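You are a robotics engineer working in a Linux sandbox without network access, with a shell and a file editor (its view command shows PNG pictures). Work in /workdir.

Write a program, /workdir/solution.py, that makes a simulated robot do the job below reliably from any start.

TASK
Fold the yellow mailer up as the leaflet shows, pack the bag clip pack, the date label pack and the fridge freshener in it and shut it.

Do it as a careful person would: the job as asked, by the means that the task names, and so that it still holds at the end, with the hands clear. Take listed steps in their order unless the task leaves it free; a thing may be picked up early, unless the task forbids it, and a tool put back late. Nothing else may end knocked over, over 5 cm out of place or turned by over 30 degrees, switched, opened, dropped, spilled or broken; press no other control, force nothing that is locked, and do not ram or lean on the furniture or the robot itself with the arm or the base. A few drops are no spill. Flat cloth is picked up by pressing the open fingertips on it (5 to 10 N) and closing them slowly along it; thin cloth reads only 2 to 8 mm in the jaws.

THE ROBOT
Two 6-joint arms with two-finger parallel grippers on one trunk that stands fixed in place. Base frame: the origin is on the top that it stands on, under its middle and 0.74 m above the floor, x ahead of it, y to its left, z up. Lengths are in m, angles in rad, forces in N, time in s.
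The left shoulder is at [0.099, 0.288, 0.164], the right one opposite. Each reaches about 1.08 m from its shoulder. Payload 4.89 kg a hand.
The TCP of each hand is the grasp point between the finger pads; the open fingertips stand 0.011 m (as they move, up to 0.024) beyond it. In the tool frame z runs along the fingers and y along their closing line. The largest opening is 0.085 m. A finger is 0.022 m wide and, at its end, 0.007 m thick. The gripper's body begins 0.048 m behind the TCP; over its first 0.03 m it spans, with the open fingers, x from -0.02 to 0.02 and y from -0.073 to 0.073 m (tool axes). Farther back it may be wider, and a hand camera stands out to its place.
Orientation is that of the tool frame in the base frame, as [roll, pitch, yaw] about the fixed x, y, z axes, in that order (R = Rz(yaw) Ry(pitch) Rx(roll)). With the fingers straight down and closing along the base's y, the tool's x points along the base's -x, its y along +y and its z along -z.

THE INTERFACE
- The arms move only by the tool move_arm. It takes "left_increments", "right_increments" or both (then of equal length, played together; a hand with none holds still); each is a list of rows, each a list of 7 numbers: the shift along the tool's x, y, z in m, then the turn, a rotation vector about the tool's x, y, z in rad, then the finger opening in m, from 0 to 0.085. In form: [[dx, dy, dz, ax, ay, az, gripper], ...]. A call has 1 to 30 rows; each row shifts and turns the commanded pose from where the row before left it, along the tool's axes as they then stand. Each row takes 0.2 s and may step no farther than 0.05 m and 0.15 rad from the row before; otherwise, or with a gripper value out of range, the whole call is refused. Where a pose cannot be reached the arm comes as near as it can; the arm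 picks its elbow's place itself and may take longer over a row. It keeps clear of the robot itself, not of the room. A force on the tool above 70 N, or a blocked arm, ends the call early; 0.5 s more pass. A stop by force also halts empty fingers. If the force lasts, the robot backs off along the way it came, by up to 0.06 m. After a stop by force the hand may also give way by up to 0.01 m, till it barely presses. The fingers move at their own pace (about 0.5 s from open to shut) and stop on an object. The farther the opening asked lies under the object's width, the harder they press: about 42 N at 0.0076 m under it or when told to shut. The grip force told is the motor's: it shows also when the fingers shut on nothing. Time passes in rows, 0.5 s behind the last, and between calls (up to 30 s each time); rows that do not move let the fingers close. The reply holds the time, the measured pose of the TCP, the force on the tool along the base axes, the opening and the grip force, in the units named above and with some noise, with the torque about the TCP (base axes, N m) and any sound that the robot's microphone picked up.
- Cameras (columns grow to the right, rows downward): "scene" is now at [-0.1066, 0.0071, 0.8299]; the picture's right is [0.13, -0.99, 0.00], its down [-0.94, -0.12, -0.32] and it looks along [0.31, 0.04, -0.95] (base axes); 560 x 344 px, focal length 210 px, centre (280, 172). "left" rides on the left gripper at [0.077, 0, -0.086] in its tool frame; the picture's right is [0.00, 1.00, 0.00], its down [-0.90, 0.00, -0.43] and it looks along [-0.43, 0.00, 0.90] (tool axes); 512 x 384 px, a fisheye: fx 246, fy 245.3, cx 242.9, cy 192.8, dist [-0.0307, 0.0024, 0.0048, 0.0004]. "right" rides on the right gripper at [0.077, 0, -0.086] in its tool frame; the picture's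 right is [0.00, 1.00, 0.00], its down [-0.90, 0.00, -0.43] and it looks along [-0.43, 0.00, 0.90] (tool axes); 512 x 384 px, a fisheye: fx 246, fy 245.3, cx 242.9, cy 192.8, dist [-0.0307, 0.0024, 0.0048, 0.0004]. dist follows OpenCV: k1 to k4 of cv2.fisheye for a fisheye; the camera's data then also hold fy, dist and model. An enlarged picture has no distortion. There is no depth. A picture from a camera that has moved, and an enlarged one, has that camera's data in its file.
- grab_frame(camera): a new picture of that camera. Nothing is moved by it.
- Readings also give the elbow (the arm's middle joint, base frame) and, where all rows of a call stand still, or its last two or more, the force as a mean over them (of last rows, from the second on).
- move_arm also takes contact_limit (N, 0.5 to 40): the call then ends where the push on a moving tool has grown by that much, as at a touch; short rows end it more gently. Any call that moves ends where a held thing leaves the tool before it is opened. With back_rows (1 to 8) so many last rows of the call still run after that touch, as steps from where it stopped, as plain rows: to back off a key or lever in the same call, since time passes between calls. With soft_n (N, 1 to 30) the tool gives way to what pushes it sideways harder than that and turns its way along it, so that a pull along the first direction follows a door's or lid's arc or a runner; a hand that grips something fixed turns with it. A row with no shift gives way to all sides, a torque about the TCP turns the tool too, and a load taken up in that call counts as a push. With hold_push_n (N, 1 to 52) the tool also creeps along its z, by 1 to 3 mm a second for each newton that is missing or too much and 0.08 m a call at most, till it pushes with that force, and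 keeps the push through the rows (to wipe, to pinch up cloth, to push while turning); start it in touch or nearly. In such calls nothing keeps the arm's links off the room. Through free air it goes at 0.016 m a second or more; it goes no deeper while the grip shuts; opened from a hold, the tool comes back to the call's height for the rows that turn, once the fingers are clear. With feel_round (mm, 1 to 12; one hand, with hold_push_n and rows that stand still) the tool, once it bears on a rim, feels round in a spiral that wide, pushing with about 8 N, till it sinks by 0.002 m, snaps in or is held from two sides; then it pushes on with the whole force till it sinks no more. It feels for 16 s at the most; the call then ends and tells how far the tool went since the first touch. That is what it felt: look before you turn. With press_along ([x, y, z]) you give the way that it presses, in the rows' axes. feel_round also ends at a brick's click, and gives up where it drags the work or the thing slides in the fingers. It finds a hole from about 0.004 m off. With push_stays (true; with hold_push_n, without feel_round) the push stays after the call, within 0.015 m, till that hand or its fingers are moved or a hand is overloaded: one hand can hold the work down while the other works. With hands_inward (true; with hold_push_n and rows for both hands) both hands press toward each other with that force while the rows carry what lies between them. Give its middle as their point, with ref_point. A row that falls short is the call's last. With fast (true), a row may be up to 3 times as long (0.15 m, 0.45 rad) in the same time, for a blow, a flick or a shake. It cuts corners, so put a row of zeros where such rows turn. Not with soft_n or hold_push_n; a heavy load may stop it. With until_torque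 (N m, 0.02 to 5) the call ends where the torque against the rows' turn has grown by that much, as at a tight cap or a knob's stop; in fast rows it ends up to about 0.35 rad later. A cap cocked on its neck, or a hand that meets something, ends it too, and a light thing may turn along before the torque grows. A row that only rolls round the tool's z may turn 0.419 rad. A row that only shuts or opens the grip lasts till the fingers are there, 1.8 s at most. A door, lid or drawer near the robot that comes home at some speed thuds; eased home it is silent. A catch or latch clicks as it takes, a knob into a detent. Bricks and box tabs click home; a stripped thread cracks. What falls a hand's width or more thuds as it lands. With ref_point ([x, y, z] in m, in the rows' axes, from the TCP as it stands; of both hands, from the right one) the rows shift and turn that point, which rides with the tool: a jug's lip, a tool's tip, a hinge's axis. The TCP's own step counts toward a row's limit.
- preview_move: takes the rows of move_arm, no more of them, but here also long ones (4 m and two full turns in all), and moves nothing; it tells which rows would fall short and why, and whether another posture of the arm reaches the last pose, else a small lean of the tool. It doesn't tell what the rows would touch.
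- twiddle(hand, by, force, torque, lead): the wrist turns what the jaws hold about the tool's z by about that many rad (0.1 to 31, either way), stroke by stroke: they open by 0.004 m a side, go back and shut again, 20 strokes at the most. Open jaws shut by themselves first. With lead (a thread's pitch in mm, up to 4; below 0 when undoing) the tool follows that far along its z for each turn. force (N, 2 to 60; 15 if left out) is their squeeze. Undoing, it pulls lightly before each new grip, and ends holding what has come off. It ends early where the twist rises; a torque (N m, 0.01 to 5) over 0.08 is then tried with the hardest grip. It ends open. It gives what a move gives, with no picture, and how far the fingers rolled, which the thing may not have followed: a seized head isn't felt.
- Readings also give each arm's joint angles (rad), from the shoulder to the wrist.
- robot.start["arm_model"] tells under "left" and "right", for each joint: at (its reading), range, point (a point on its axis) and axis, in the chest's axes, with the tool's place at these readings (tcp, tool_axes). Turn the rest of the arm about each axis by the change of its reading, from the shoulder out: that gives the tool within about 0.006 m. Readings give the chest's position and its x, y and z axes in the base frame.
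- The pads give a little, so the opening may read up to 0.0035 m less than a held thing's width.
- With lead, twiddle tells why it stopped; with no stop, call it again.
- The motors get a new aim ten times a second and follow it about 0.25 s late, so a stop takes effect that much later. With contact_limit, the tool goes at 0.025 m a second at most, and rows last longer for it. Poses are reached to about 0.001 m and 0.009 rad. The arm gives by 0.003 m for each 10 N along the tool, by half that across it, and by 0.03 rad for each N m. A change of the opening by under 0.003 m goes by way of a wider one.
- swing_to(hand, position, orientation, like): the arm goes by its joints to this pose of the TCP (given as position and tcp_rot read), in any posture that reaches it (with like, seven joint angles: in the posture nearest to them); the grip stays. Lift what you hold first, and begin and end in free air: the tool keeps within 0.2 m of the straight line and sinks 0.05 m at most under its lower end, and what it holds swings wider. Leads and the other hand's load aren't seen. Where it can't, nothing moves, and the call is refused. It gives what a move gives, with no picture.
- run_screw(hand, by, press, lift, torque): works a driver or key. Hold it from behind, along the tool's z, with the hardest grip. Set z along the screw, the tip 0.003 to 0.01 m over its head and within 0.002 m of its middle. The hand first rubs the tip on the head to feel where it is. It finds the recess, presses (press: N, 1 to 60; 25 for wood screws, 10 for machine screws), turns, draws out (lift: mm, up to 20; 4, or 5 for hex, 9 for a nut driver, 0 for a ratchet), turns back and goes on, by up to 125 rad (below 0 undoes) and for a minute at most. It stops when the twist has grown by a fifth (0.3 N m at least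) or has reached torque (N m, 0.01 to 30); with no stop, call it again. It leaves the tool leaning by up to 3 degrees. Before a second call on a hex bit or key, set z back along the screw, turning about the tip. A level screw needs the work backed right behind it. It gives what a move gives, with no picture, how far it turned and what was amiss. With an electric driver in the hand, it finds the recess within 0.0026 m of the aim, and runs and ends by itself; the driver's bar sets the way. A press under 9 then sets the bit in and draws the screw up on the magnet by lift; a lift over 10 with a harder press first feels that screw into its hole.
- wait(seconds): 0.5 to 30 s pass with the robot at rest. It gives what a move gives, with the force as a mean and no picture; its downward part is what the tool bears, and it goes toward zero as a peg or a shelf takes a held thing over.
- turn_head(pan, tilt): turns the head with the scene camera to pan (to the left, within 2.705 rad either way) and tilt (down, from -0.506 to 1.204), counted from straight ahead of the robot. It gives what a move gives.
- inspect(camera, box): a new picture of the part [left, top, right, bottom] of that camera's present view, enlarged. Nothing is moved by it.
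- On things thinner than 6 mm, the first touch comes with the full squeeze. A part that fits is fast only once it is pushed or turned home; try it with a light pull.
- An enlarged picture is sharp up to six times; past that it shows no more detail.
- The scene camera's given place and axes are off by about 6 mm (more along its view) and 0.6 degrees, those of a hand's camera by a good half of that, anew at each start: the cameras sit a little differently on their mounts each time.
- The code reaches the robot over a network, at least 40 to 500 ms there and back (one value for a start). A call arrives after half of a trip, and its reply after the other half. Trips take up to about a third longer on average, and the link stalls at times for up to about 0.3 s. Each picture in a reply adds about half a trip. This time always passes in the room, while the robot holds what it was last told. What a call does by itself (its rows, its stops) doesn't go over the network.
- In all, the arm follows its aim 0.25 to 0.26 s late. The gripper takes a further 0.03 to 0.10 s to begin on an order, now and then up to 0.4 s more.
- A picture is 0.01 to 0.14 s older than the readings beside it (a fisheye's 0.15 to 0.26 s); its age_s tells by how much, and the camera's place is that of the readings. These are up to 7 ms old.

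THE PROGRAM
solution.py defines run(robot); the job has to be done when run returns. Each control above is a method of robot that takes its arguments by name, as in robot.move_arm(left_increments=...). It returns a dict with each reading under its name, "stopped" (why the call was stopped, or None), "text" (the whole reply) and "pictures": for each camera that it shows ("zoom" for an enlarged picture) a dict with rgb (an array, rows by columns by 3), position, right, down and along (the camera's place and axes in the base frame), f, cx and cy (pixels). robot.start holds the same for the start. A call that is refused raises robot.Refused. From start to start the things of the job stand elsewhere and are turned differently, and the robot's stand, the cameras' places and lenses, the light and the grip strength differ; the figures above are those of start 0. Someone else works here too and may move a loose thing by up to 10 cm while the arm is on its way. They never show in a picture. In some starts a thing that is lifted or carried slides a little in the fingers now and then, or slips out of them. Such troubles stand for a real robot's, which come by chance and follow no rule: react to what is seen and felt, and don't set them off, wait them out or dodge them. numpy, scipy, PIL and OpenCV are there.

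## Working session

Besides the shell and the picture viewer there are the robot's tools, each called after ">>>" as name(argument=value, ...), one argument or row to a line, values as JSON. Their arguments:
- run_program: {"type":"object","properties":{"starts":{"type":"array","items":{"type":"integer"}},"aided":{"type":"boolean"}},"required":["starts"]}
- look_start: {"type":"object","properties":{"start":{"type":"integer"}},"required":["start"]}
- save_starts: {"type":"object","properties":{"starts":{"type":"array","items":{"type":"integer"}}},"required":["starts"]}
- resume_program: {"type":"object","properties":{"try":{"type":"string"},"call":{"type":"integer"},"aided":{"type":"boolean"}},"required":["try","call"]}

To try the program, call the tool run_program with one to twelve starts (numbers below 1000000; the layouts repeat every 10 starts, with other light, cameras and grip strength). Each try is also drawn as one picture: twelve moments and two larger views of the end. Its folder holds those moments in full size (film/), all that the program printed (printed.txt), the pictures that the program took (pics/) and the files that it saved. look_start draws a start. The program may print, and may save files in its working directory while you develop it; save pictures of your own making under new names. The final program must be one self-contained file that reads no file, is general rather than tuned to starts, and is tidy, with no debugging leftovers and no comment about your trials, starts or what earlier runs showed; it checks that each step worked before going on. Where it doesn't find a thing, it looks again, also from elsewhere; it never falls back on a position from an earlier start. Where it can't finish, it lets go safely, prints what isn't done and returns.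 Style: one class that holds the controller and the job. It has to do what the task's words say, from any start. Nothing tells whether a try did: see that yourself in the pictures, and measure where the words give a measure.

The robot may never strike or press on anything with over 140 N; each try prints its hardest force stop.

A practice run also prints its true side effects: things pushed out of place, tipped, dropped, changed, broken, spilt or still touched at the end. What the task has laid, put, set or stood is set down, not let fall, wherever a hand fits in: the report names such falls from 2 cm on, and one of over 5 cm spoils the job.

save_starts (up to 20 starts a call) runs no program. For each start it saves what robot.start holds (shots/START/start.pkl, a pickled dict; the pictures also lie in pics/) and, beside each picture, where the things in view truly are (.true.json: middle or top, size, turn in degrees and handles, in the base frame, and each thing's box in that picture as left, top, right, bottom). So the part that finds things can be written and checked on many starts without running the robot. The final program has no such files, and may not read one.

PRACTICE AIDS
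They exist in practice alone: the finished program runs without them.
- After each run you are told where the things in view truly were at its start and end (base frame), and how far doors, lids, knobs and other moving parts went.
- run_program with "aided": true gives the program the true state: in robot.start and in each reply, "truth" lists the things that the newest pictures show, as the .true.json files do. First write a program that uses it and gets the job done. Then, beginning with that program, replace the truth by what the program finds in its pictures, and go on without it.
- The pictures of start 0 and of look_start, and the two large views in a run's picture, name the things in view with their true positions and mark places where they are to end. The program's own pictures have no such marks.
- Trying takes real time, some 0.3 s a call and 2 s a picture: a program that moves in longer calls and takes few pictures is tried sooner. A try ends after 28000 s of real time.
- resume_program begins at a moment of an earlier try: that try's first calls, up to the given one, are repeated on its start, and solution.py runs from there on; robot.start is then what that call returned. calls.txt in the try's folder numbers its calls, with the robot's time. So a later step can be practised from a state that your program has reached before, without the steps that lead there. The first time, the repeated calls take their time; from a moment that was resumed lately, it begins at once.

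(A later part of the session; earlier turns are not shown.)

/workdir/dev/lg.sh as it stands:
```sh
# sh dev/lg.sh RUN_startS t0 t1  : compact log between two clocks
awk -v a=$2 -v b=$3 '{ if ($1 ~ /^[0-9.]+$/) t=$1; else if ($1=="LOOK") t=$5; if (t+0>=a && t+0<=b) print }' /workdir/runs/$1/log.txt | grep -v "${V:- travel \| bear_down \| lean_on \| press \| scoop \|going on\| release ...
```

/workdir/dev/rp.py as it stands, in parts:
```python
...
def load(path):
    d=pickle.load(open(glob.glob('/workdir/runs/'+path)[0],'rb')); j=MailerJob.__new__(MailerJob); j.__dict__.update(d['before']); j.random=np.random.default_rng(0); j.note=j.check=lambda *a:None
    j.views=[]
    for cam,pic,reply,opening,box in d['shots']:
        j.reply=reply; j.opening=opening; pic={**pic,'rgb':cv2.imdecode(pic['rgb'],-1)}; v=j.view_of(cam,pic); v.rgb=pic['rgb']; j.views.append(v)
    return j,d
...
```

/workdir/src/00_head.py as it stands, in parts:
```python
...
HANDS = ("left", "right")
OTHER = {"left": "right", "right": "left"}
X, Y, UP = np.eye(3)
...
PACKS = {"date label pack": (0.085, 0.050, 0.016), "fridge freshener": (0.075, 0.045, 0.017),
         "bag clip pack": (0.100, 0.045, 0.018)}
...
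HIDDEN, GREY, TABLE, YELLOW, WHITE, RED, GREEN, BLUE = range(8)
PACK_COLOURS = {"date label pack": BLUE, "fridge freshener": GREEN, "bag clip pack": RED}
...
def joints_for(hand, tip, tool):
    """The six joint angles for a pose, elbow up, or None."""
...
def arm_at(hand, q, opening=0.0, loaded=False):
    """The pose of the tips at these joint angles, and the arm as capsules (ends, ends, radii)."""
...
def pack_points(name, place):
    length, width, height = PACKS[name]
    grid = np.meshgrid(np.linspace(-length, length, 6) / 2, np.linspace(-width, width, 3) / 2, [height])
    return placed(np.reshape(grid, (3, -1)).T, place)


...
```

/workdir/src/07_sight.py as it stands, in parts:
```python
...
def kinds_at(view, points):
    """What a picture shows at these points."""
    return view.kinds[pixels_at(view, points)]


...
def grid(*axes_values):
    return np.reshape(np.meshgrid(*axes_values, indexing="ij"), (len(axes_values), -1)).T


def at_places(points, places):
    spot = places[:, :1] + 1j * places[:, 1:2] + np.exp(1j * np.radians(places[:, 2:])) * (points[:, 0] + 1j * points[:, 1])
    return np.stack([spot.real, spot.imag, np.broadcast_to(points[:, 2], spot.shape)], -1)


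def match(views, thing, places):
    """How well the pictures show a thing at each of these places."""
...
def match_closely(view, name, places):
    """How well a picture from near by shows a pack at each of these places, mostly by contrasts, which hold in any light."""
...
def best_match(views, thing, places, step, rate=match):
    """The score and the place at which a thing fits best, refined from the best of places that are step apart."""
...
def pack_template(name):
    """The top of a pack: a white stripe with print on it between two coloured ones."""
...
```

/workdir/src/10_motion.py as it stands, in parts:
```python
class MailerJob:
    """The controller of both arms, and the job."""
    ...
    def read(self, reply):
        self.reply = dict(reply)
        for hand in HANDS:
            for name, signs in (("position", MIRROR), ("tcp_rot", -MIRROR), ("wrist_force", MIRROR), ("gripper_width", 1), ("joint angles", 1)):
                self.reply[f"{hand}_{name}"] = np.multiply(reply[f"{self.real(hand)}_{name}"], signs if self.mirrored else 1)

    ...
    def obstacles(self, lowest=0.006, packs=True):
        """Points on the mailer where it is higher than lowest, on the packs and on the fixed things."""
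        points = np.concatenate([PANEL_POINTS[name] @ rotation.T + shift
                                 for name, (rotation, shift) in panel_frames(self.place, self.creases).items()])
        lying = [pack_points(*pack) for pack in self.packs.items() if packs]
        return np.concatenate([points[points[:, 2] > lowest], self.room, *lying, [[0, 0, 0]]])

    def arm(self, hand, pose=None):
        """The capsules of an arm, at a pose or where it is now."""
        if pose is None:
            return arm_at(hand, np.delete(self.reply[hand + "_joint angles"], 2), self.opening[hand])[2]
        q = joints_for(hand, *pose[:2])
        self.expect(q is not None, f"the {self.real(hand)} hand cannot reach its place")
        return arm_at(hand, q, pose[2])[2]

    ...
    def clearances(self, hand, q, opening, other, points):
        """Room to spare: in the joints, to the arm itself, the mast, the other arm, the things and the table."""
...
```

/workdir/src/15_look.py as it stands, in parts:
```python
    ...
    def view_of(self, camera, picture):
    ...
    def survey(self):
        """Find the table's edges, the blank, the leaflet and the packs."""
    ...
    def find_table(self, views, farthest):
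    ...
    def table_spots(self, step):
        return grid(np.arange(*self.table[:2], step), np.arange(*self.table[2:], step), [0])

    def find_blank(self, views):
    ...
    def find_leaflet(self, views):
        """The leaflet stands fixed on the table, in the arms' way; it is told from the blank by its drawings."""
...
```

```bash
cd /workdir && cat > dev/f25.py <<'EOF'
exec(open('dev/rp.py').read())
import os,time
def views_of(j,shots):
    out=[]
    for cam,pic,reply,opening,box in shots:
        if cam=='scene' and box is None: continue
        j.reply=reply; j.opening=opening; pic={**pic,'rgb':cv2.imdecode(pic['rgb'],-1)}; v=j.view_of(cam,pic); v.rgb=pic['rgb']; v.box=box; out.append(v)
    return out
def rate_new(views,name,places):
    P=pack_points(name,(0,0,0))[[0,2,7,10,15,17]]; total=np.zeros(len(places))
    for v in views:
        seen=(kinds_at(v,at_places(P,places))!=HIDDEN).sum(1)>=5
        if seen.any(): total[seen]+=np.maximum(match_closely(v,name,places[seen])-.4,-.1)
    return total
def rate_old(views,name,places): return match(views,pack_template(name),places)
files={}
for f in sorted(glob.glob('runs/*/survey.pkl')): files[int(f.split('start')[1].split('/')[0])]=f
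for k,f in sorted(files.items())[int(sys.argv[1])::2]:
    d=pickle.load(open(f,'rb')); j=MailerJob.__new__(MailerJob); j.mounts={c:np.zeros(6) for c in ('scene',*HANDS)}
    views=views_of(j,d['shots'][(0 if k%10 in (5,6,7,8) else 6):]); j.find_table(views,d['far']); o=[]
    spots=j.table_spots(.012); kinds=np.array([kinds_at(v,spots+.017*UP) for v in views])
    for n in PACKS:
        if n not in d['truth']: o.append('none'); continue
        T=d['truth'][n]; p=np.array([*T['centre'][:2],T['yaw']])
        col=spots[(kinds==PACK_COLOURS[n]).any(0)]; likely=spots[cKDTree(col).query(spots)[0]<.026]
        near=np.linalg.norm(likely[:,:2]-p[:2],axis=1)<.07; s=n[:3]+'%5d'%len(likely)
        for rate in (rate_old,rate_new):
            t=time.time()
            (a,pa),(b,pb)=[best_match(views,n,(likely[m][:,None]+grid([0],[0],np.arange(0,180,15))).reshape(-1,3),(.012,.012,15),rate) if m.any() else (0,p) for m in (near,~near)]
            s+=' %4.1f/%4.1f e%2.0f'%(a,b,1000*np.linalg.norm((pa-p)[:2]))
        o.append(s)
    print('%2d %2d'%(k,len(views)),' | '.join(o),flush=True)
EOF
time (python3 dev/f25.py 0 > /tmp/o1 2>&1 & python3 dev/f25.py 1 > /tmp/o2 2>&1; wait); sort -n /tmp/o1 /tmp/o2
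```

```text
 3 10 dat   74  3.5/ 1.2 e 4  3.8/-0.2 e 4 | fri  101  6.2/-3.6 e 2  1.3/-0.4 e 2 | bag  103  2.9/ 0.1 e 4  1.8/ 0.0 e 6
 6 10 dat   90  3.6/-0.3 e 3  3.0/-0.2 e 3 | fri   85  6.0/-4.4 e 6  3.6/-0.2 e 5 | bag   88  6.4/ 0.6 e 3  3.3/ 0.0 e 2
10 15 dat   89 10.0/-1.0 e 8 11.2/-0.9 e 8 | fri   79  4.8/ 0.0 e 1  2.0/ 0.0 e 4 | bag  100  9.1/-2.1 e 8  5.0/-0.3 e10
11 10 dat  105  5.4/ 0.9 e 5  5.7/-0.5 e 7 | fri   81  5.3/-3.9 e 4  3.3/-0.3 e 7 | bag   83  4.4/ 1.3 e 5  2.8/ 0.0 e 6
12 10 dat   75  3.8/ 0.0 e 8  4.0/ 0.0 e 6 | fri   77  2.9/-2.5 e10  1.8/ 0.0 e 8 | bag  125  9.9/-3.2 e 6  6.3/-0.5 e12
14 10 dat   78  3.8/ 0.2 e 6  2.6/-0.4 e 8 | fri   73  5.9/-2.9 e 3  3.0/-0.2 e 4 | bag   97 12.2/-1.8 e 6 10.9/ 0.0 e 7
15 15 dat   93 10.6/-1.0 e 6 11.4/-0.3 e 6 | fri   95  5.3/-0.6 e10  5.1/ 0.0 e10 | bag   92  3.4/-0.9 e 7  3.2/ 0.0 e 7
17 15 dat   96  8.9/-0.4 e 7  8.5/-0.4 e 7 | fri   76  3.3/ 0.0 e 3  1.9/ 0.0 e 4 | bag  121 19.8/-0.0 e 2 14.7/-1.1 e 4
18 10 dat   75  3.9/ 0.0 e 7  4.8/ 0.0 e 6 | fri   80  4.6/ 0.0 e 3  2.5/ 0.0 e 3 | bag   89  9.6/-0.5 e 6  8.4/ 0.0 e 7
19 15 dat  100  6.1/-0.7 e 2  3.5/-0.4 e 2 | fri   83  6.1/-2.5 e 3  3.7/-0.5 e 1 | bag   92  7.2/ 1.0 e 2  3.7/ 0.0 e 1
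20 15 dat   79  7.4/ 1.1 e 7  7.0/ 0.0 e 8 | fri   87  4.7/-4.0 e 2  2.1/-0.3 e 1 | bag  103  9.3/-0.3 e 5  4.8/-0.2 e 4
21 10 dat   90  5.0/ 0.0 e 3  5.5/ 0.0 e 6 | fri   73  3.2/-4.0 e 5  1.2/-0.1 e 4 | bag   80  4.4/ 0.7 e 4  2.4/ 0.0 e 5
22 10 dat   80  4.0/ 0.0 e 9  4.1/ 0.0 e 9 | fri   71  3.2/-1.0 e10  2.1/ 0.0 e11 | bag  106 14.4/-0.7 e 3  7.2/-0.2 e 4
23 10 dat   76  3.9/ 0.0 e 7  3.7/ 0.0 e 7 | fri   63  1.8/ 0.0 e 9  1.2/ 0.0 e 2 | bag   69  1.4/-0.6 e 6  0.5/ 0.0 e27
24 10 dat   86  2.9/-0.1 e 4  2.8/-0.3 e 5 | fri   66  7.3/ 0.0 e 4  3.6/ 0.0 e 4 | bag  107 10.8/ 1.5 e 4 10.5/-0.2 e 4
25 15 dat   98 11.8/-0.3 e 7 11.0/-0.6 e 9 | fri   95  4.6/-0.1 e12  3.8/ 0.0 e11 | bag   90  3.8/-0.2 e10  2.9/ 0.0 e 9
26 10 dat   94  6.1/ 0.8 e 9  5.6/-0.3 e 8 | fri   91  8.0/-2.5 e 5  6.6/-0.5 e10 | bag   87  8.4/ 1.6 e 5  5.4/ 0.0 e 5
27 10 dat   88  3.4/-0.7 e12  2.5/-0.4 e13 | fri   49  1.1/ 0.0 e 8  0.6/ 0.0 e16 | bag  117 11.7/-0.3 e12  7.5/-0.7 e13
28 10 dat   72  2.4/ 0.0 e 5  2.8/ 0.0 e 4 | fri   76  5.0/ 0.0 e 2  2.1/ 0.0 e 2 | bag   89  8.8/ 0.6 e 3  7.9/ 0.0 e 3
29 10 dat   91  3.2/-0.1 e 6  2.4/-0.2 e 2 | fri   79  2.3/ 0.0 e13  1.9/ 0.0 e13 | bag   91  3.4/ 0.4 e 4  3.8/ 0.0 e 5
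30 15 dat   80  7.5/ 0.8 e12  6.1/ 0.0 e11 | fri   80  4.4/-3.3 e 2  2.1/-0.2 e 1 | bag  104  8.4/-2.0 e 8  3.3/-0.2 e 9
31 10 dat   99  8.7/ 0.9 e 3  7.7/-0.7 e 3 | fri   78  6.1/-3.3 e 3  3.6/-0.3 e 3 | bag   81  4.8/ 0.3 e 5  2.4/ 0.0 e 2
32 15 dat   83  6.1/ 1.3 e 7  7.1/-0.3 e 7 | fri   86  8.2/-5.5 e 4  5.5/ 0.0 e 4 | bag  116 13.1/-1.4 e 8  7.1/-0.8 e 9
33 10 dat   79  4.3/ 0.0 e 5  3.6/ 0.0 e 5 | fri   75  6.1/-2.6 e 5  1.6/-0.1 e 4 | bag   74  2.3/-0.2 e 6  0.4/ 0.0 e38
34 25 dat   87 12.6/ 0.4 e 5 14.2/-1.3 e 4 | fri   85 15.0/-13.2 e 4  7.5/-0.8 e 3 | bag  105 29.8/ 1.7 e 2 29.1/-0.2 e 2
35 15 dat   90 11.9/ 0.4 e 5 14.0/-0.6 e 4 | fri   78  8.0/ 0.0 e 7  7.2/ 0.0 e 5 | bag   84  3.9/-0.0 e 3  2.9/ 0.0 e 3
36 10 dat   97  5.6/ 3.1 e15  5.2/ 1.7 e15 | fri  112  4.4/ 0.2 e18  5.1/ 0.0 e18 | bag   84  8.1/ 1.5 e15  5.1/ 0.0 e13
37 15 dat   74  8.5/ 0.0 e 5  8.7/ 0.0 e 5 | fri   76  1.9/-2.5 e 9  2.1/-0.1 e13 | bag  113 16.7/-2.6 e 6 14.8/-1.0 e 7
38 10 dat   77  3.9/ 0.0 e 9  4.8/ 0.0 e 9 | fri   76  3.5/ 0.0 e 5  1.7/ 0.0 e 4 | bag   85 10.0/ 1.4 e10  9.9/ 0.0 e 9
39 15 dat  101  6.4/-0.5 e 4  3.7/-0.4 e10 | fri   95  6.7/-4.9 e 9  3.1/-0.5 e12 | bag   93  6.6/ 1.7 e10  3.9/-0.2 e 8
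real	1m19.439s
user	2m27.369s
sys	0m2.131s
```

```bash
cd /workdir && cat > dev/f26.py <<'EOF'
exec(open('dev/f25.py').read().split("for k,f in sorted(files")[0])
for k,f in sorted(files.items())[int(sys.argv[1])::2]:
    d=pickle.load(open(f,'rb')); j=MailerJob.__new__(MailerJob); j.mounts={c:np.zeros(6) for c in ('scene',*HANDS)}
    views=views_of(j,d['shots'][(0 if k%10 in (5,6,7,8) else 6):]); j.find_table(views,d['far']); j.find_blank(views); s,p=j.find_leaflet(views)
    print(k%10,k,np.round(j.table,2),j.place.round(2),'%.1f'%s,p.round(2))
EOF
(python3 dev/f26.py 0 > /tmp/o1 2>&1 & python3 dev/f26.py 1 > /tmp/o2 2>&1; wait); sort -n /tmp/o1 /tmp/o2; sh dev/lg.sh 076_start33 583 640 | W=200 cut -c1-200 | head -60
```

```text
0 10 [-0.32  0.39 -0.73  0.62] [ 0.23 -0.07 69.52] 7.3 [-0.07 -0.45 98.2 ]
0 20 [-0.32  0.38 -0.72  0.63] [ 0.22 -0.07 68.  ] 7.8 [ -0.06  -0.44 100.  ]
0 30 [-0.32  0.39 -0.73  0.64] [ 0.22 -0.07 67.52] 6.6 [-0.06 -0.44 99.3 ]
1 11 [-0.26  0.34 -0.77  0.58] [  0.16  -0.08 115.04] 2.2 [ -0.08  -0.49 102.5 ]
1 21 [-0.26  0.34 -0.78  0.58] [  0.17  -0.1  114.  ] 1.6 [ -0.07  -0.5  104.7 ]
1 31 [-0.26  0.34 -0.78  0.58] [  0.18  -0.1  114.48] 2.1 [ -0.07  -0.5  102.5 ]
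2 12 [-0.26  0.4  -0.74  0.64] [  0.21   0.02 102.96] 3.6 [-0.07 -0.44 99.4 ]
2 22 [-0.25  0.38 -0.72  0.63] [  0.19   0.03 103.92] 3.8 [-0.08 -0.42 98.8 ]
2 32 [-0.32  0.39 -0.73  0.63] [  0.2    0.02 104.48] 6.3 [ -0.07  -0.44 100.  ]
3 23 [-0.26  0.39 -0.73  0.62] [  0.22  -0.07 102.08] 2.8 [-0.07 -0.43 95.6 ]
3 3 [-0.26  0.39 -0.73  0.63] [  0.23  -0.07 103.52] 3.9 [-0.06 -0.43 96.3 ]
3 33 [-0.26  0.39 -0.73  0.63] [  0.23  -0.06 104.  ] 3.4 [-0.05 -0.43 96.9 ]
4 14 [-0.24  0.38 -0.83  0.52] [ 0.18 -0.17 70.  ] 2.0 [ -0.09  -0.48 103.7 ]
4 24 [-0.26  0.38 -0.83  0.53] [ 0.17 -0.16 70.48] 1.0 [ -0.08  -0.47 105.  ]
4 34 [-0.32  0.39 -0.83  0.53] [ 0.19 -0.16 72.48] 11.6 [ -0.08  -0.49 100.6 ]
5 15 [-0.08  0.63 -0.73  0.63] [  0.2   -0.02 -71.52] 13.4 [  0.34  -0.44 259.4 ]
5 25 [-0.09  0.62 -0.74  0.62] [  0.19  -0.03 -72.48] 12.3 [  0.33  -0.44 258.7 ]
5 35 [-0.08  0.63 -0.73  0.63] [  0.2   -0.02 -72.  ] 10.2 [  0.34  -0.43 259.4 ]
6 26 [-0.08  0.64 -0.84  0.53] [   0.18   -0.07 -115.04] 8.8 [  0.38  -0.48 258.1 ]
6 36 [-0.1   0.63 -0.84  0.53] [   0.16   -0.07 -115.52] 7.7 [  0.37  -0.48 258.1 ]
6 6 [-0.09  0.62 -0.83  0.53] [   0.17   -0.07 -114.96] 8.3 [  0.37  -0.46 258.1 ]
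7 17 [-0.14  0.58 -0.87  0.47] [  0.03  -0.17 -92.96] 7.2 [  0.25  -0.61 256.3 ]
7 27 [-0.12  0.59 -0.88  0.48] [  0.04  -0.17 -94.96] 8.3 [  0.26  -0.6  257.6 ]
7 37 [-0.13  0.58 -0.87  0.48] [  0.05  -0.17 -92.56] 11.5 [  0.25  -0.59 256.2 ]
8 18 [-0.08  0.64 -0.82  0.53] [   0.19   -0.06 -111.04] 7.9 [  0.35  -0.53 257.6 ]
8 28 [-0.09  0.63 -0.83  0.53] [   0.18   -0.06 -112.  ] 10.1 [  0.35  -0.54 258.8 ]
8 38 [-0.08  0.64 -0.82  0.52] [   0.19   -0.07 -111.04] 7.9 [  0.36  -0.53 258.8 ]
9 19 [-0.31  0.34 -0.67  0.68] [ 0.2   0.01 80.  ] 6.4 [-0.07 -0.39 95.  ]
9 29 [-0.26  0.34 -0.69  0.68] [ 0.2   0.   78.96] 4.1 [-0.07 -0.41 95.1 ]
9 39 [-0.32  0.33 -0.68  0.68] [ 0.2   0.   78.96] 7.9 [-0.07 -0.4  95.  ]
583.7 lock_side r [96 0 36] e [2.6 -0.1 -0.1] F [4 -2 3] w9.6/31N H[-4 2 1] 
584.8 lock_side r [99 -1 36] e [-0.5 -1.1 -0.4] F [-8 2 1] w9.3/32N H[5 -2 8] 
 TRUTH shut M[-1 -0 2.]/-90.0/t0 Rinn=122 Rtop=58 Rout=90 Rfe=90 Rbe=90 Lwin=-12 back=90
587.3 lock_side r [99 -1 35] e [-0.5 -0.8 -0.6] F [-3 0 0] w14.4 H[4 -1 3] 
589.0 lock_side r [99 0 17] e [-0.7 -0 1.4] F [-2 -1 2] w14.4 H[4 1 3] 
590.3 lock_side r [98 0 17] e [-1.2 0.3 0.8] F [-4 0 1] w9.2/2N H[4 -1 4] 
591.5 lock_side r [98 -1 13] e [-1.3 -0.7 1 ] F [-4 0 1] w9.2 H[2 -2 5] 
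592.8 lock_side r [98 -1 13] e [-1.2 -0.6 4.2] F [-5 0 7] w9.2/2N H[4 1 3] 
594.1 lock_side r [98 -1 12] e [-1.1 -0.9 6.3] F [-5 -1 13] w9.2 H[5 -1 4] 
595.4 lock_side r [98 -1 10] e [-1 -1 8.5] F [-2 -1 20] w9.7/2N H[3 -1 4] heard: click, click
 TRUTH pressed M[-1 1 2.]/-90.0/t0 Rout=90 Rinn=99 Rfe=90 Rbe=90 Rtop=81 Lwin=-12 back=90 front=83
597.2 lock_side r [99 -1 11] e [-0.3 -0.7 3 ] F [-3 0 9] w16.5 H[4 -1 5] 
598.8 lock_side r [100 0 36] e [0.9 -0 0.1] F [-2 0 -1] w16.5 H[2 -2 5] 
600.1 lock_side r [100 0 36] e [0.9 0 0.2] F [0 -1 1] w45.3 H[-1 0 2] 
601.6 lock_side r [101 -21 103] e [0.1 0.3 0.1] F [0 0 0] w45.3 H[0 1 2] 
LK32 locate 614.0 pics 4 share 0.56 Rout~0.4 err [1 0.2 0.4] Rtop-6 Rfe-6 Rinn-4
 M[0 -1 2.]/-96.0/t0 Rtop=75 Rfe=90 Rinn=105 Rout=90 Lfe=-21 Rbe=90 front=83 back=90
#### MARK 5 bend_lid_back () clock 614.0
 NOWAY right [0.242 0.047 0.14 ] [0.31 0 -0.95] q [1.08 0.07 2.07 2.29 1.85 1.06] [149 54 96 106 22 114.] other [0.36 0.31 0.08]
 NOWAY right [0.241 0.138 0.187] [0.5 -0.05 -0.87] q [1.25 0.25 1.77 2.15 2.08 1.32] [142 42 64 27 12 114.] other [0.36 0.31 0.08]
 note RETRY there is no free way for the left hand [bend_lid_back, hold_back_wall, approach, travel, plan, plan]
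LK33 locate 626.4 pics 3 share 0.54 err [1.2 0.3 0.5] Rtop-6 Rfe-6 Rinn-4
 M[0 -1 2.]/-96.0/t0 Rtop=75 Rfe=90 Rinn=105 Rout=90
LK34 confirm 638.1 pics 3 share 0.54 err [1.2 0.3 0.5] Rtop-6
```

```bash
cd /workdir && cat src/30_fold.py
```

```text
    # ---- Holding the mailer down ----

    def on_top(self, point, tool, opening=0.0):
        """The tips resting on a level face, round this point of the mailer."""
        rise = PAD[0] * abs(tool[2, 0]) + (PAD[1] + opening / 2) * abs(tool[2, 1])
        return self.at(point + rise * UP + (opening > 0) * tips_short(opening) * tool[:, 2], tool, opening)

    def press(self, hand, pose, newtons=26):
        """From just above it, press the tips on a spot."""
        tip, tool, opening = pose
        depth = min(newtons, 26) / STIFFNESS
        self.go(hand, *[(tip + height * UP, tool, opening) for height in (0.012, 0.004, 0.0, -0.5 * depth, -depth)])
        self.bear_down(hand, newtons)

    def bear_down(self, hand, newtons):
        for _ in range(4):
            missing = newtons - self.force(hand)[2]
            if missing < 0.15 * newtons:
                return
            self.go(hand, self.shifted(hand, -UP * min(0.005, 1.1 * missing / STIFFNESS)))
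        if self.force(hand)[2] < 0.5 * newtons:
            raise Failed(f"the {self.real(hand)} hand finds nothing to press on")

    def release(self, hand, rise=0.03):
        """Lift the tips off; open ones have been spread by the push and so are told to open a little."""
        opening = self.opening[hand] and min(0.085, self.reply[hand + "_gripper_width"] + 0.005)
        tip, tool = self.measured(hand)
        self.move({hand: [(tip + 0.002 * UP, tool, opening)]})
        self.go(hand, self.shifted(hand, rise * UP))

    def best_path(self, hand, options, other):
        """Of several ways to do a step, given in the mailer's axes, the one with the most room."""
        paths = [[self.at(*pose) for pose in path] for path in options]
        return max(paths, key=lambda path: self.room_for(hand, path[::3] + path[-1:], self.arm(OTHER[hand], other)))

    def hold_and_approach(self, holder, hold, start, newtons=26):
        """Hold the mailer with one hand, with the other one ready to begin."""
        if self.force(holder)[2] > 10 and np.linalg.norm((self.measured(holder)[0] - hold[0])[:2]) < 0.012:
            self.travel(OTHER[holder], start)
            return self.bear_down(holder, newtons)
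        for hand in HANDS:
            if self.force(hand)[2] > 5:
                self.release(hand)
        self.approach({holder: (hold[0] + 0.03 * UP, *hold[1:]), OTHER[holder]: start})
        self.confirm()
        self.press(holder, hold, newtons)

    def follow(self, hand, path, **options):
        self.go(hand, *[self.at(*pose) for pose in path], **options)

    def draw_back(self):
        """Let go of the card and take the hands up, the one last that holds it down."""
        for hand in sorted(HANDS, key=lambda hand: self.force(hand)[2] > 5):
            if self.carried == hand:
                self.put_back(hand)
            if self.opening[hand] < 0.02 and self.reply[hand + "_gripper_width"] > 0.0015:
                self.move({hand: [self.shifted(hand, 0, 0.045)]})
            if self.force(hand)[2] > 5:
                self.release(hand)
            if self.aim[hand][0][2] < 0.16:
                rise = max(0.04, 0.13 - self.aim[hand][0][2])
                pose = self.backed(self.shifted(hand, 0), rise)
                if joints_for(hand, *pose[:2]) is None or self.wall_gap(self.arm(hand, pose)) < 0.01:
                    pose = self.shifted(hand, rise * UP)
                self.move({hand: [pose]}, step=0.015)

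    def lean_on(self, hand, out, newtons, most):
        """Creep inward till the fingers push with this force; an edge has to be met within most."""
        tip, tool = self.aim[hand]
        for _ in range(4):
            self.go(hand, *[self.shifted(hand, 0)] * 9, hold_push_n=newtons, press_along=tool.T @ -out)
            if (tip - self.aim[hand][0]) @ out > most:
                break
            if self.force(hand) @ out > newtons - 2.5:
                return
        raise Failed("the fingers missed the edge of the card")

    def scoop(self, hand, hold, hinge, out, length, top, cameras):
        """Take a flat panel's edge up by the friction of a pad, so that it stays a little off the table."""
        frame = turn(UP, self.place[2])
        angles, outward = np.linspace(0.06 / length, top, int(top * length / 0.9) + 2), frame @ out
        ways = [[pad_on_edge(hinge, out, angle, length, leaning(out, 6, camera)) for angle in angles] for camera in cameras]
        tip, tool, opening = self.best_path(hand, ways, hold)[0]
        self.hold_and_approach(OTHER[hand], hold, (tip + 0.005 * outward + 0.035 * UP, tool, opening), 32)
        self.go(hand, *[(tip + 0.005 * outward + height * UP, tool, opening) for height in (0.012, 0.004, 0.001, -0.001)])
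        for _ in range(4):
            if not 1.5 < self.force(hand)[2] < 5 and self.measured(hand)[0][2] > tip[2] - 0.005:
                self.go(hand, self.shifted(hand, UP * (self.force(hand)[2] - 3.5) / 2500))
        self.lean_on(hand, outward, 12, 0.016)
        off = self.aim[hand][0] - tip
        for low, high in zip(angles, angles[1:]):
            shares = np.linspace(0, 1, 11)[1:] ** 1.5 if low == angles[0] else np.array([0.12, 0.3, 0.55, 0.8, 1.0])
            poses = [self.at(*pad_on_edge(hinge, out, angle, length, frame.T @ tool)) for angle in low + shares * (high - low)]
            self.go(hand, *[(at + off, tool, opening) for at, _, _ in poses])
            if self.force(hand) @ outward < 1.8:
                break
            radial = np.cos(np.radians(high)) * outward + np.sin(np.radians(high)) * UP
            off = off + 0.00015 * (self.force(hand) @ radial - 11) * outward
        self.go(hand, self.shifted(hand, 0.008 * outward), self.shifted(hand, 0.025 * outward + 0.02 * UP))

    def free_edge(self, panel, point, hinge, out):
        """Angle and distance from a crease to the underside of a free edge, as the card now stands."""
        rotation, shift = panel_frames((0, 0, 0), self.creases)[panel]
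        chord = rotation @ point + shift - hinge - CARD / 2 * UP
        return np.degrees(np.arctan2(chord[2], chord @ out)), np.hypot(chord[2], chord @ out)

    def edge_height(self, panel, point):
        return outer_face(self.creases, panel, *point[:2])[0][2]

    def under_edge(self, hinge, out, angle, length, tool):
        """How far the tips can reach past an edge and still clear the table."""
        room = on_edge(hinge, out, angle, length, tool)[2] - PAD[0] * abs(tool[2, 0]) - 0.002
        if room < 0.003:
            raise Failed("the card lies too flat for a finger to get under it")
        return min(0.022, room / -tool[2, 2])

    # ---- Front and back walls ----

    def work_line(self):
        """Where across the blank the left hand fits in between the mast and its own base."""
        return max(0.026, self.place[1] - 0.123)

    def hold_floor(self):
        return self.on_top(np.array([self.work_line() + 0.004, 0.034, CARD]), leaning(unit(X + Y), 25, unit(X + Y)))

    def scoop_end(self, end):
        """Lift the edge of the front wall (end -1) or of the tuck flap (end 1) off the table."""
        length, top = (WALL, 48) if end < 0 else (FLAP_END - LID, 39)
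        self.loose = ("front",) if end < 0 else ("lid", "flap")
        self.scoop("left", self.hold_floor(), np.array([self.work_line(), -HALF_Y if end < 0 else LID, 0]), end * Y, length, top, (X, -X))
        self.creases.update({"front": 20} if end < 0 else {"lid": 8})
        self.locate()

    def hold_side(self):
        return self.on_top(np.array([0.205, 0, CARD]), leaning(X, 12, X), 0.062)

    def overhangs(self):
        return self.at(FLAP_END * Y, np.eye(3))[0][0] > self.table[1] + 0.04

    def raise_back(self):
        """Swing back wall, lid and flap up by the flap's edge, without sliding on it, so that the lid stays straight."""
        hinge, outward = np.array([0.055, HALF_Y, 0]), turn(UP, self.place[2]) @ Y
        start, length = self.free_edge("flap", FLAP_END * Y, hinge, Y)
        behind = self.walls[1] - self.at(FLAP_END * Y, np.eye(3))[0][0]
        leans = [np.interp(behind, (0.07, 0.13), ends) for ends in ((-3, 8), (22, 31), (35, 35))]

        def tool(angle):
            return leaning(Y, 40 if self.overhangs() else np.interp(angle, (28, 66, 90), leans), -Y)

        overlap = 0.025 if self.overhangs() else self.under_edge(hinge, Y, start, length, tool(start))
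        first = self.at(on_edge(hinge, Y, start, length, tool(start), overlap), tool(start))
        self.hold_and_approach("right", self.hold_side(), self.backed((first[0] + 0.01 * outward, *first[1:]), 0.05))
        self.loose = ("back", "lid", "flap")
        self.go("left", *[self.backed((first[0] + 0.01 * outward, *first[1:]), back) for back in (0.008, 0)])
        if self.overhangs():
            self.go("left", first)
        else:
            self.lean_on("left", outward, 5, 0.03)
        off = self.aim["left"][0] - first[0]
        poses = [self.at(on_edge(hinge, Y, angle, length + np.interp(angle - start, (0, 8, 40), (0, -0.0015, 0.002)), tool(angle), overlap), tool(angle))
                 for angle in start + (58 - start) * np.linspace(0, 1, 26)[1:] ** 1.3]
        self.go("left", *[(tip + off, *rest) for tip, *rest in poses])
        self.check("rising", "left")
        radius = length - overlap + 0.003
        self.follow("left", [(on_panel(hinge, Y, angle, radius + 0.00006 * (angle - 60), tool(angle)), tool(angle)) for angle in range(64, 137, 6)])
        self.check("up", "left")
        self.follow("left", [(on_panel(hinge, Y, angle, radius, tool(angle)), tool(angle)) for angle in range(124, 75, -12)] +
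                    [(on_panel(hinge, Y, 74, length + 0.035, tool(76)), tool(76))])
        self.creases["back"] = 62
        self.locate()
        self.expect(self.creases["back"] > 40, "the back wall has not come up")

    def fold_back(self):
        hinge, start = np.array([0.08, HALF_Y, 0]), self.creases["back"]
        angles = [start - 10, *np.linspace(start, 124, 8), *np.linspace(128, OVERFOLD["back"], 9), OVERFOLD["back"]]
        tools = [leaning(Y, np.interp(angle, (70, 140), (46, 30)), Y) for angle in angles]
        poses = [self.at(on_wall(hinge, Y, angle, tool), tool) for angle, tool in zip(angles, tools)]
        self.hold_and_approach("right", self.hold_side(), self.backed(poses[0], 0.05), 34)
        self.loose = ("back", "lid", "flap")
        self.go("left", *poses, step=0.02)
        self.check("over", "left")
        self.go("left", *poses[-4::-2], poses[0], self.backed(poses[0], 0.05), step=0.025)
        self.creases.update({"back": 76, ("back ear", 1): -6, ("back ear", -1): -6})
        self.locate()
        self.expect(self.creases["back"] > 62, "the back wall does not stay up")

    def fold_front(self):
        hinge, tool = np.array([self.work_line(), -HALF_Y, 0]), leaning(-Y, 28, -Y)
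        start = self.creases["front"]
        overlap = min(0.014, self.under_edge(hinge, -Y, start, WALL, tool))
        first = on_edge(hinge, -Y, start, WALL, tool, overlap) - 0.012 * Y
        self.hold_and_approach("right", self.hold_floor(), self.at(first + 0.04 * UP, tool), 30)
        self.loose = ("front",)
        self.creases.update({"front": 82, ("front ear", 1): -19, ("front ear", -1): -19})
        rising = [(on_edge(hinge, -Y, angle, WALL - 0.002, tool, overlap), tool) for angle in np.arange(start, 60, 8)]
        angles = (*range(65, 125, 10), *np.linspace(126, OVERFOLD["front"], 11), OVERFOLD["front"])
        over = [(on_wall(hinge, -Y, angle, tool), tool) for angle in angles]
        self.follow("left", [(first, tool)] + rising + over, step=0.012)
        self.check("over", "left")
        self.follow("left", over[-4::-2] + over[:1] + [(over[0][0] + 0.06 * UP, tool)], step=0.02)
        self.locate()
        self.expect(self.creases["front"] > 70, "the front wall does not stay up")

    def front_wall(self):
        self.bring_to(FOR_WALLS)
        if self.creases["front"] < 14:
            self.scoop_end(-1)
        if self.creases["front"] < 78:
            self.fold_front()

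    def back_wall(self):
        self.bring_to(FOR_WALLS)
        if self.creases["back"] < 40:
            if not self.overhangs() and self.edge_height("flap", FLAP_END * Y) < 0.012:
                self.scoop_end(1)
            self.raise_back()
        self.fold_back()
```

```bash
cd /workdir && ls runs/076_start33/noway*; sh dev/lg.sh 076_start33 601 680 | cut -c1-220 | tail -n +4 | head -50; cat > dev/f27.py <<'EOF'
exec(open('dev/rp.py').read())
for f in sys.argv[1:]:
    hand,pose,state,reply=pickle.load(open(f,'rb')); j=MailerJob.__new__(MailerJob); j.__dict__.update(state); j.reply=reply; j.random=np.random.default_rng(0)
    a,b=joints_for(hand,*j.aim[hand]),joints_for(hand,*pose[:2]); scene=(max(pose[2],j.opening[hand]),j.arm(OTHER[hand]),j.obstacles())
    print(f,hand,j.aim[hand][0],pose[0],'open',scene[0],j.place,'\n',a,b)
    for t in np.linspace(0,1,9): q=a+(b-a)*t; print('  ',arm_at(hand,q)[0],(j.clearances(hand,q,*scene)*1000).round())
    t0=arm_at(hand,a)
    for h in (.02,.05,.1,.2):
        q=joints_for(hand,t0[0]+h*UP,t0[1]); print('  up',h,(j.clearances(hand,q,*scene)*1000).round())
EOF
python3 dev/f27.py runs/076_start33/noway1.pkl runs/076_start33/noway2.pkl runs/076_start33/noway4.pkl
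```

```text
runs/076_start33/noway1.pkl
runs/076_start33/noway2.pkl
runs/076_start33/noway3.pkl
runs/076_start33/noway4.pkl
runs/076_start33/noway5.pkl
runs/076_start33/noway6.pkl
runs/076_start33/noway7.pkl
runs/076_start33/noway8.pkl
runs/076_start33/noway9.pkl
#### MARK 5 bend_lid_back () clock 614.0
 NOWAY right [0.242 0.047 0.14 ] [0.31 0 -0.95] q [1.08 0.07 2.07 2.29 1.85 1.06] [149 54 96 106 22 114.] other [0.36 0.31 0.08]
 NOWAY right [0.241 0.138 0.187] [0.5 -0.05 -0.87] q [1.25 0.25 1.77 2.15 2.08 1.32] [142 42 64 27 12 114.] other [0.36 0.31 0.08]
 note RETRY there is no free way for the left hand [bend_lid_back, hold_back_wall, approach, travel, plan, plan]
LK33 locate 626.4 pics 3 share 0.54 err [1.2 0.3 0.5] Rtop-6 Rfe-6 Rinn-4
 M[0 -1 2.]/-96.0/t0 Rtop=75 Rfe=90 Rinn=105 Rout=90
LK34 confirm 638.1 pics 3 share 0.54 err [1.2 0.3 0.5] Rtop-6
643.1 hold_back_wall l [-91 55 30] e [-0.2 -1.4 1.8] F [0 0 0] w39.7 
644.7 squeeze l [-91 55 30] e [0 0 -0.1] F [-1 -1 0] w3.3/28N 
648.0 bend_lid_back r [18 102 134] e [-2.3 0.5 -0.7] F [-1 -1 2] w0.0 
 TRUTH lid back M[11 4 3.]/-92.0/t1 Lbe=-4 lid=-36 back=90 Lfe=-21 Rtop=75 Rbe=90
650.4 bend_lid_back r [19 23 149] e [-1.4 0.2 -1.7] F [0 1 0] w0.0 
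 NOWAY left [0.351 0.32 0.087] [-0.08 -0.82 -0.57] q [-0.77 -0.1 2.44 1.51 1.01 -2.69] [63 53 248 33 26 70.] other [0.28 0.14 0.18]
 NOWAY left [0.326 0.192 0.24 ] [-0.26 -0.22 -0.94] q [0.1 -0.32 2.03 1.45 1.32 -2.38] [125 80 176 38 45 114.] other [0.28 0.14 0.18]
LK35 locate 655.4 pics 3 share 0.52 lid~1.2 flap~2.3 err [0.2 8.3 -1.5] Rtop-6 back-7
 M[8 1 2.]/-94.0/t0 Lbe=-2 lid=-16 Rtop=74 Lfe=-21 front=83 back=90
 note RETRY there is no free way for the right hand [bend_lid_back, locate, record, locate, travel, plan, plan]
 NOWAY left [0.355 0.356 0.111] [-0.08 -0.82 -0.57] q [-0.84 -0.1 2.36 1.4 1.06 -2.74] [52 56 258 37 52 94.] other [0.28 0.14 0.18]
 NOWAY left [0.326 0.192 0.24 ] [-0.26 -0.22 -0.94] q [0.1 -0.32 2.03 1.45 1.32 -2.38] [125 80 176 38 45 114.] other [0.28 0.14 0.18]
LK36 locate 663.2 pics 3 share 0.56 lid~1.2 flap~2.3 err [0.2 8.3 -1.5] Rtop-6 back-7
 M[8 1 2.]/-94.0/t0 lid=-16 Lbe=-2 Rtop=74 front=83 back=90
 note RETRY there is no free way for the right hand [locate, record, locate, travel, plan, plan]
 NOWAY left [0.358 0.389 0.135] [-0.08 -0.82 -0.57] q [-0.9 -0.1 2.28 1.3 1.11 -2.79] [44 59 267 44 60 114.] other [0.28 0.14 0.18]
 NOWAY left [0.326 0.192 0.24 ] [-0.26 -0.22 -0.94] q [0.1 -0.32 2.03 1.45 1.32 -2.38] [125 80 176 38 45 114.] other [0.28 0.14 0.18]
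LK37 locate 671.3 pics 3 share 0.58 lid~1.1 flap~2.4 err [0.2 8.3 -1.5] Rtop-6 back-7 Rinn-4
 M[8 1 2.]/-94.0/t0 lid=-16 Rtop=74 front=83 back=90 Lbe=-2 Rinn=105
 note RETRY there is no free way for the right hand [locate, record, locate, travel, plan, plan]
 NOWAY left [0.361 0.422 0.157] [-0.08 -0.82 -0.57] q [-0.95 -0.08 2.19 1.22 1.15 -2.82] [37 72 274 53 60 114.] other [0.28 0.14 0.18]
 NOWAY left [0.326 0.192 0.24 ] [-0.26 -0.22 -0.94] q [0.1 -0.32 2.03 1.45 1.32 -2.38] [125 80 176 38 45 114.] other [0.28 0.14 0.18]
LK38 locate 679.9 pics 3 share 0.60 lid~1.1 flap~2.2 err [0.2 8.3 -1.5] Rtop-6 back-7 Rinn-4 Rfe-6
 M[8 1 2.]/-94.0/t0 lid=-16 Rtop=74 front=83 back=90 Rinn=105 Rfe=90 Rout=90 Rbe=90
 note RETRY there is no free way for the right hand [locate, record, locate, travel, plan, plan]
runs/076_start33/noway1.pkl right [0.242 0.047 0.14 ] [0.241 0.138 0.187] open 0.045 [  0.279   0.154 -95.598] 
 [1.075 0.065 2.069 2.287 1.845 1.056] [1.25  0.249 1.772 2.149 2.08  1.315]
   [0.242 0.047 0.14 ] [149.  54.  96. 106.  22. 114.]
   [0.243 0.057 0.146] [156.  52.  91.  97.  22. 114.]
   [0.245 0.068 0.152] [163.  51.  86.  88.  21. 114.]
   [0.245 0.079 0.158] [171.  49.  81.  79.  19. 114.]
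   [0.246 0.091 0.164] [165.  48.  77.  71.  17. 114.]
   [0.245 0.102 0.169] [160.  46.  73.  63.  16. 114.]
   [0.244 0.114 0.175] [154.  45.  69.  52.  14. 114.]
   [0.243 0.126 0.181] [148.  43.  67.  39.  13. 114.]
   [0.241 0.138 0.187] [142.  42.  64.  27.  12. 114.]
  up 0.02 [155.  54. 100. 113.  22. 114.]
  up 0.05 [165.  54. 105. 120.  22. 114.]
  up 0.1 [183.  54. 114. 119.  22. 114.]
  up 0.2 [189.  54. 132. 117.  22. 114.]
runs/076_start33/noway2.pkl left [0.351 0.32  0.087] [0.326 0.192 0.24 ] open 0.07 [  0.279   0.154 -95.547] 
 [-0.771 -0.095  2.443  1.512  1.014 -2.691] [ 0.104 -0.32   2.025  1.455  1.325 -2.38 ]
   [0.351 0.32  0.087] [ 63.  53. 248.  33.  26.  70.]
   [0.35  0.309 0.098] [ 70.  67. 233.  22.   8.  92.]
   [0.35  0.297 0.112] [ 78.  80. 219.  17.  -1. 108.]
   [0.35  0.284 0.128] [ 86.  88. 206.  20.  -8. 114.]
   [0.349 0.268 0.146] [ 94.  87. 196.  29.  -9. 114.]
   [0.347 0.251 0.166] [101.  85. 188.  43.  -1. 114.]
   [0.342 0.232 0.189] [109.  84. 183.  48.   0. 114.]
   [0.335 0.213 0.214] [117.  82. 178.  56.  21. 114.]
   [0.326 0.192 0.24 ] [125.  80. 176.  38.  45. 114.]
  up 0.02 [ 63.  48. 248.  24.  16.  90.]
  up 0.05 [ 63.  45. 235.  13.  15. 114.]
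  up 0.1 [ 63.  48. 203.   2.  42. 114.]
  up 0.2 [ 63.  93. 172.  -6.  61. 114.]
runs/076_start33/noway4.pkl left [0.358 0.389 0.135] [0.326 0.192 0.24 ] open 0.07 [  0.279   0.154 -95.547] 
 [-0.9   -0.098  2.275  1.298  1.109 -2.786] [ 0.104 -0.32   2.025  1.455  1.325 -2.38 ]
   [0.358 0.389 0.135] [ 44.  59. 267.  44.  60. 114.]
   [0.359 0.368 0.142] [ 54.  72. 248.  27.  59. 114.]
   [0.36  0.347 0.151] [ 64.  85. 231.  18.  34. 114.]
   [0.36  0.324 0.161] [ 74.  86. 215.  16.  17. 114.]
   [0.358 0.3   0.173] [ 84.  85. 199.  23.  18. 114.]
   [0.354 0.274 0.187] [ 94.  84. 188.  37.  19. 114.]
   [0.348 0.248 0.203] [104.  82. 184.  47.   6. 114.]
   [0.338 0.22  0.221] [115.  81. 179.  55.  22. 114.]
   [0.326 0.192 0.24 ] [125.  80. 176.  38.  45. 114.]
  up 0.02 [ 44.  58. 267.  36.  60. 114.]
  up 0.05 [ 44.  60. 267.  26.  60. 114.]
  up 0.1 [ 44.  76. 245.  15.  60. 114.]
  up 0.2 [ 44.  89. 228.   6.  60. 114.]
```

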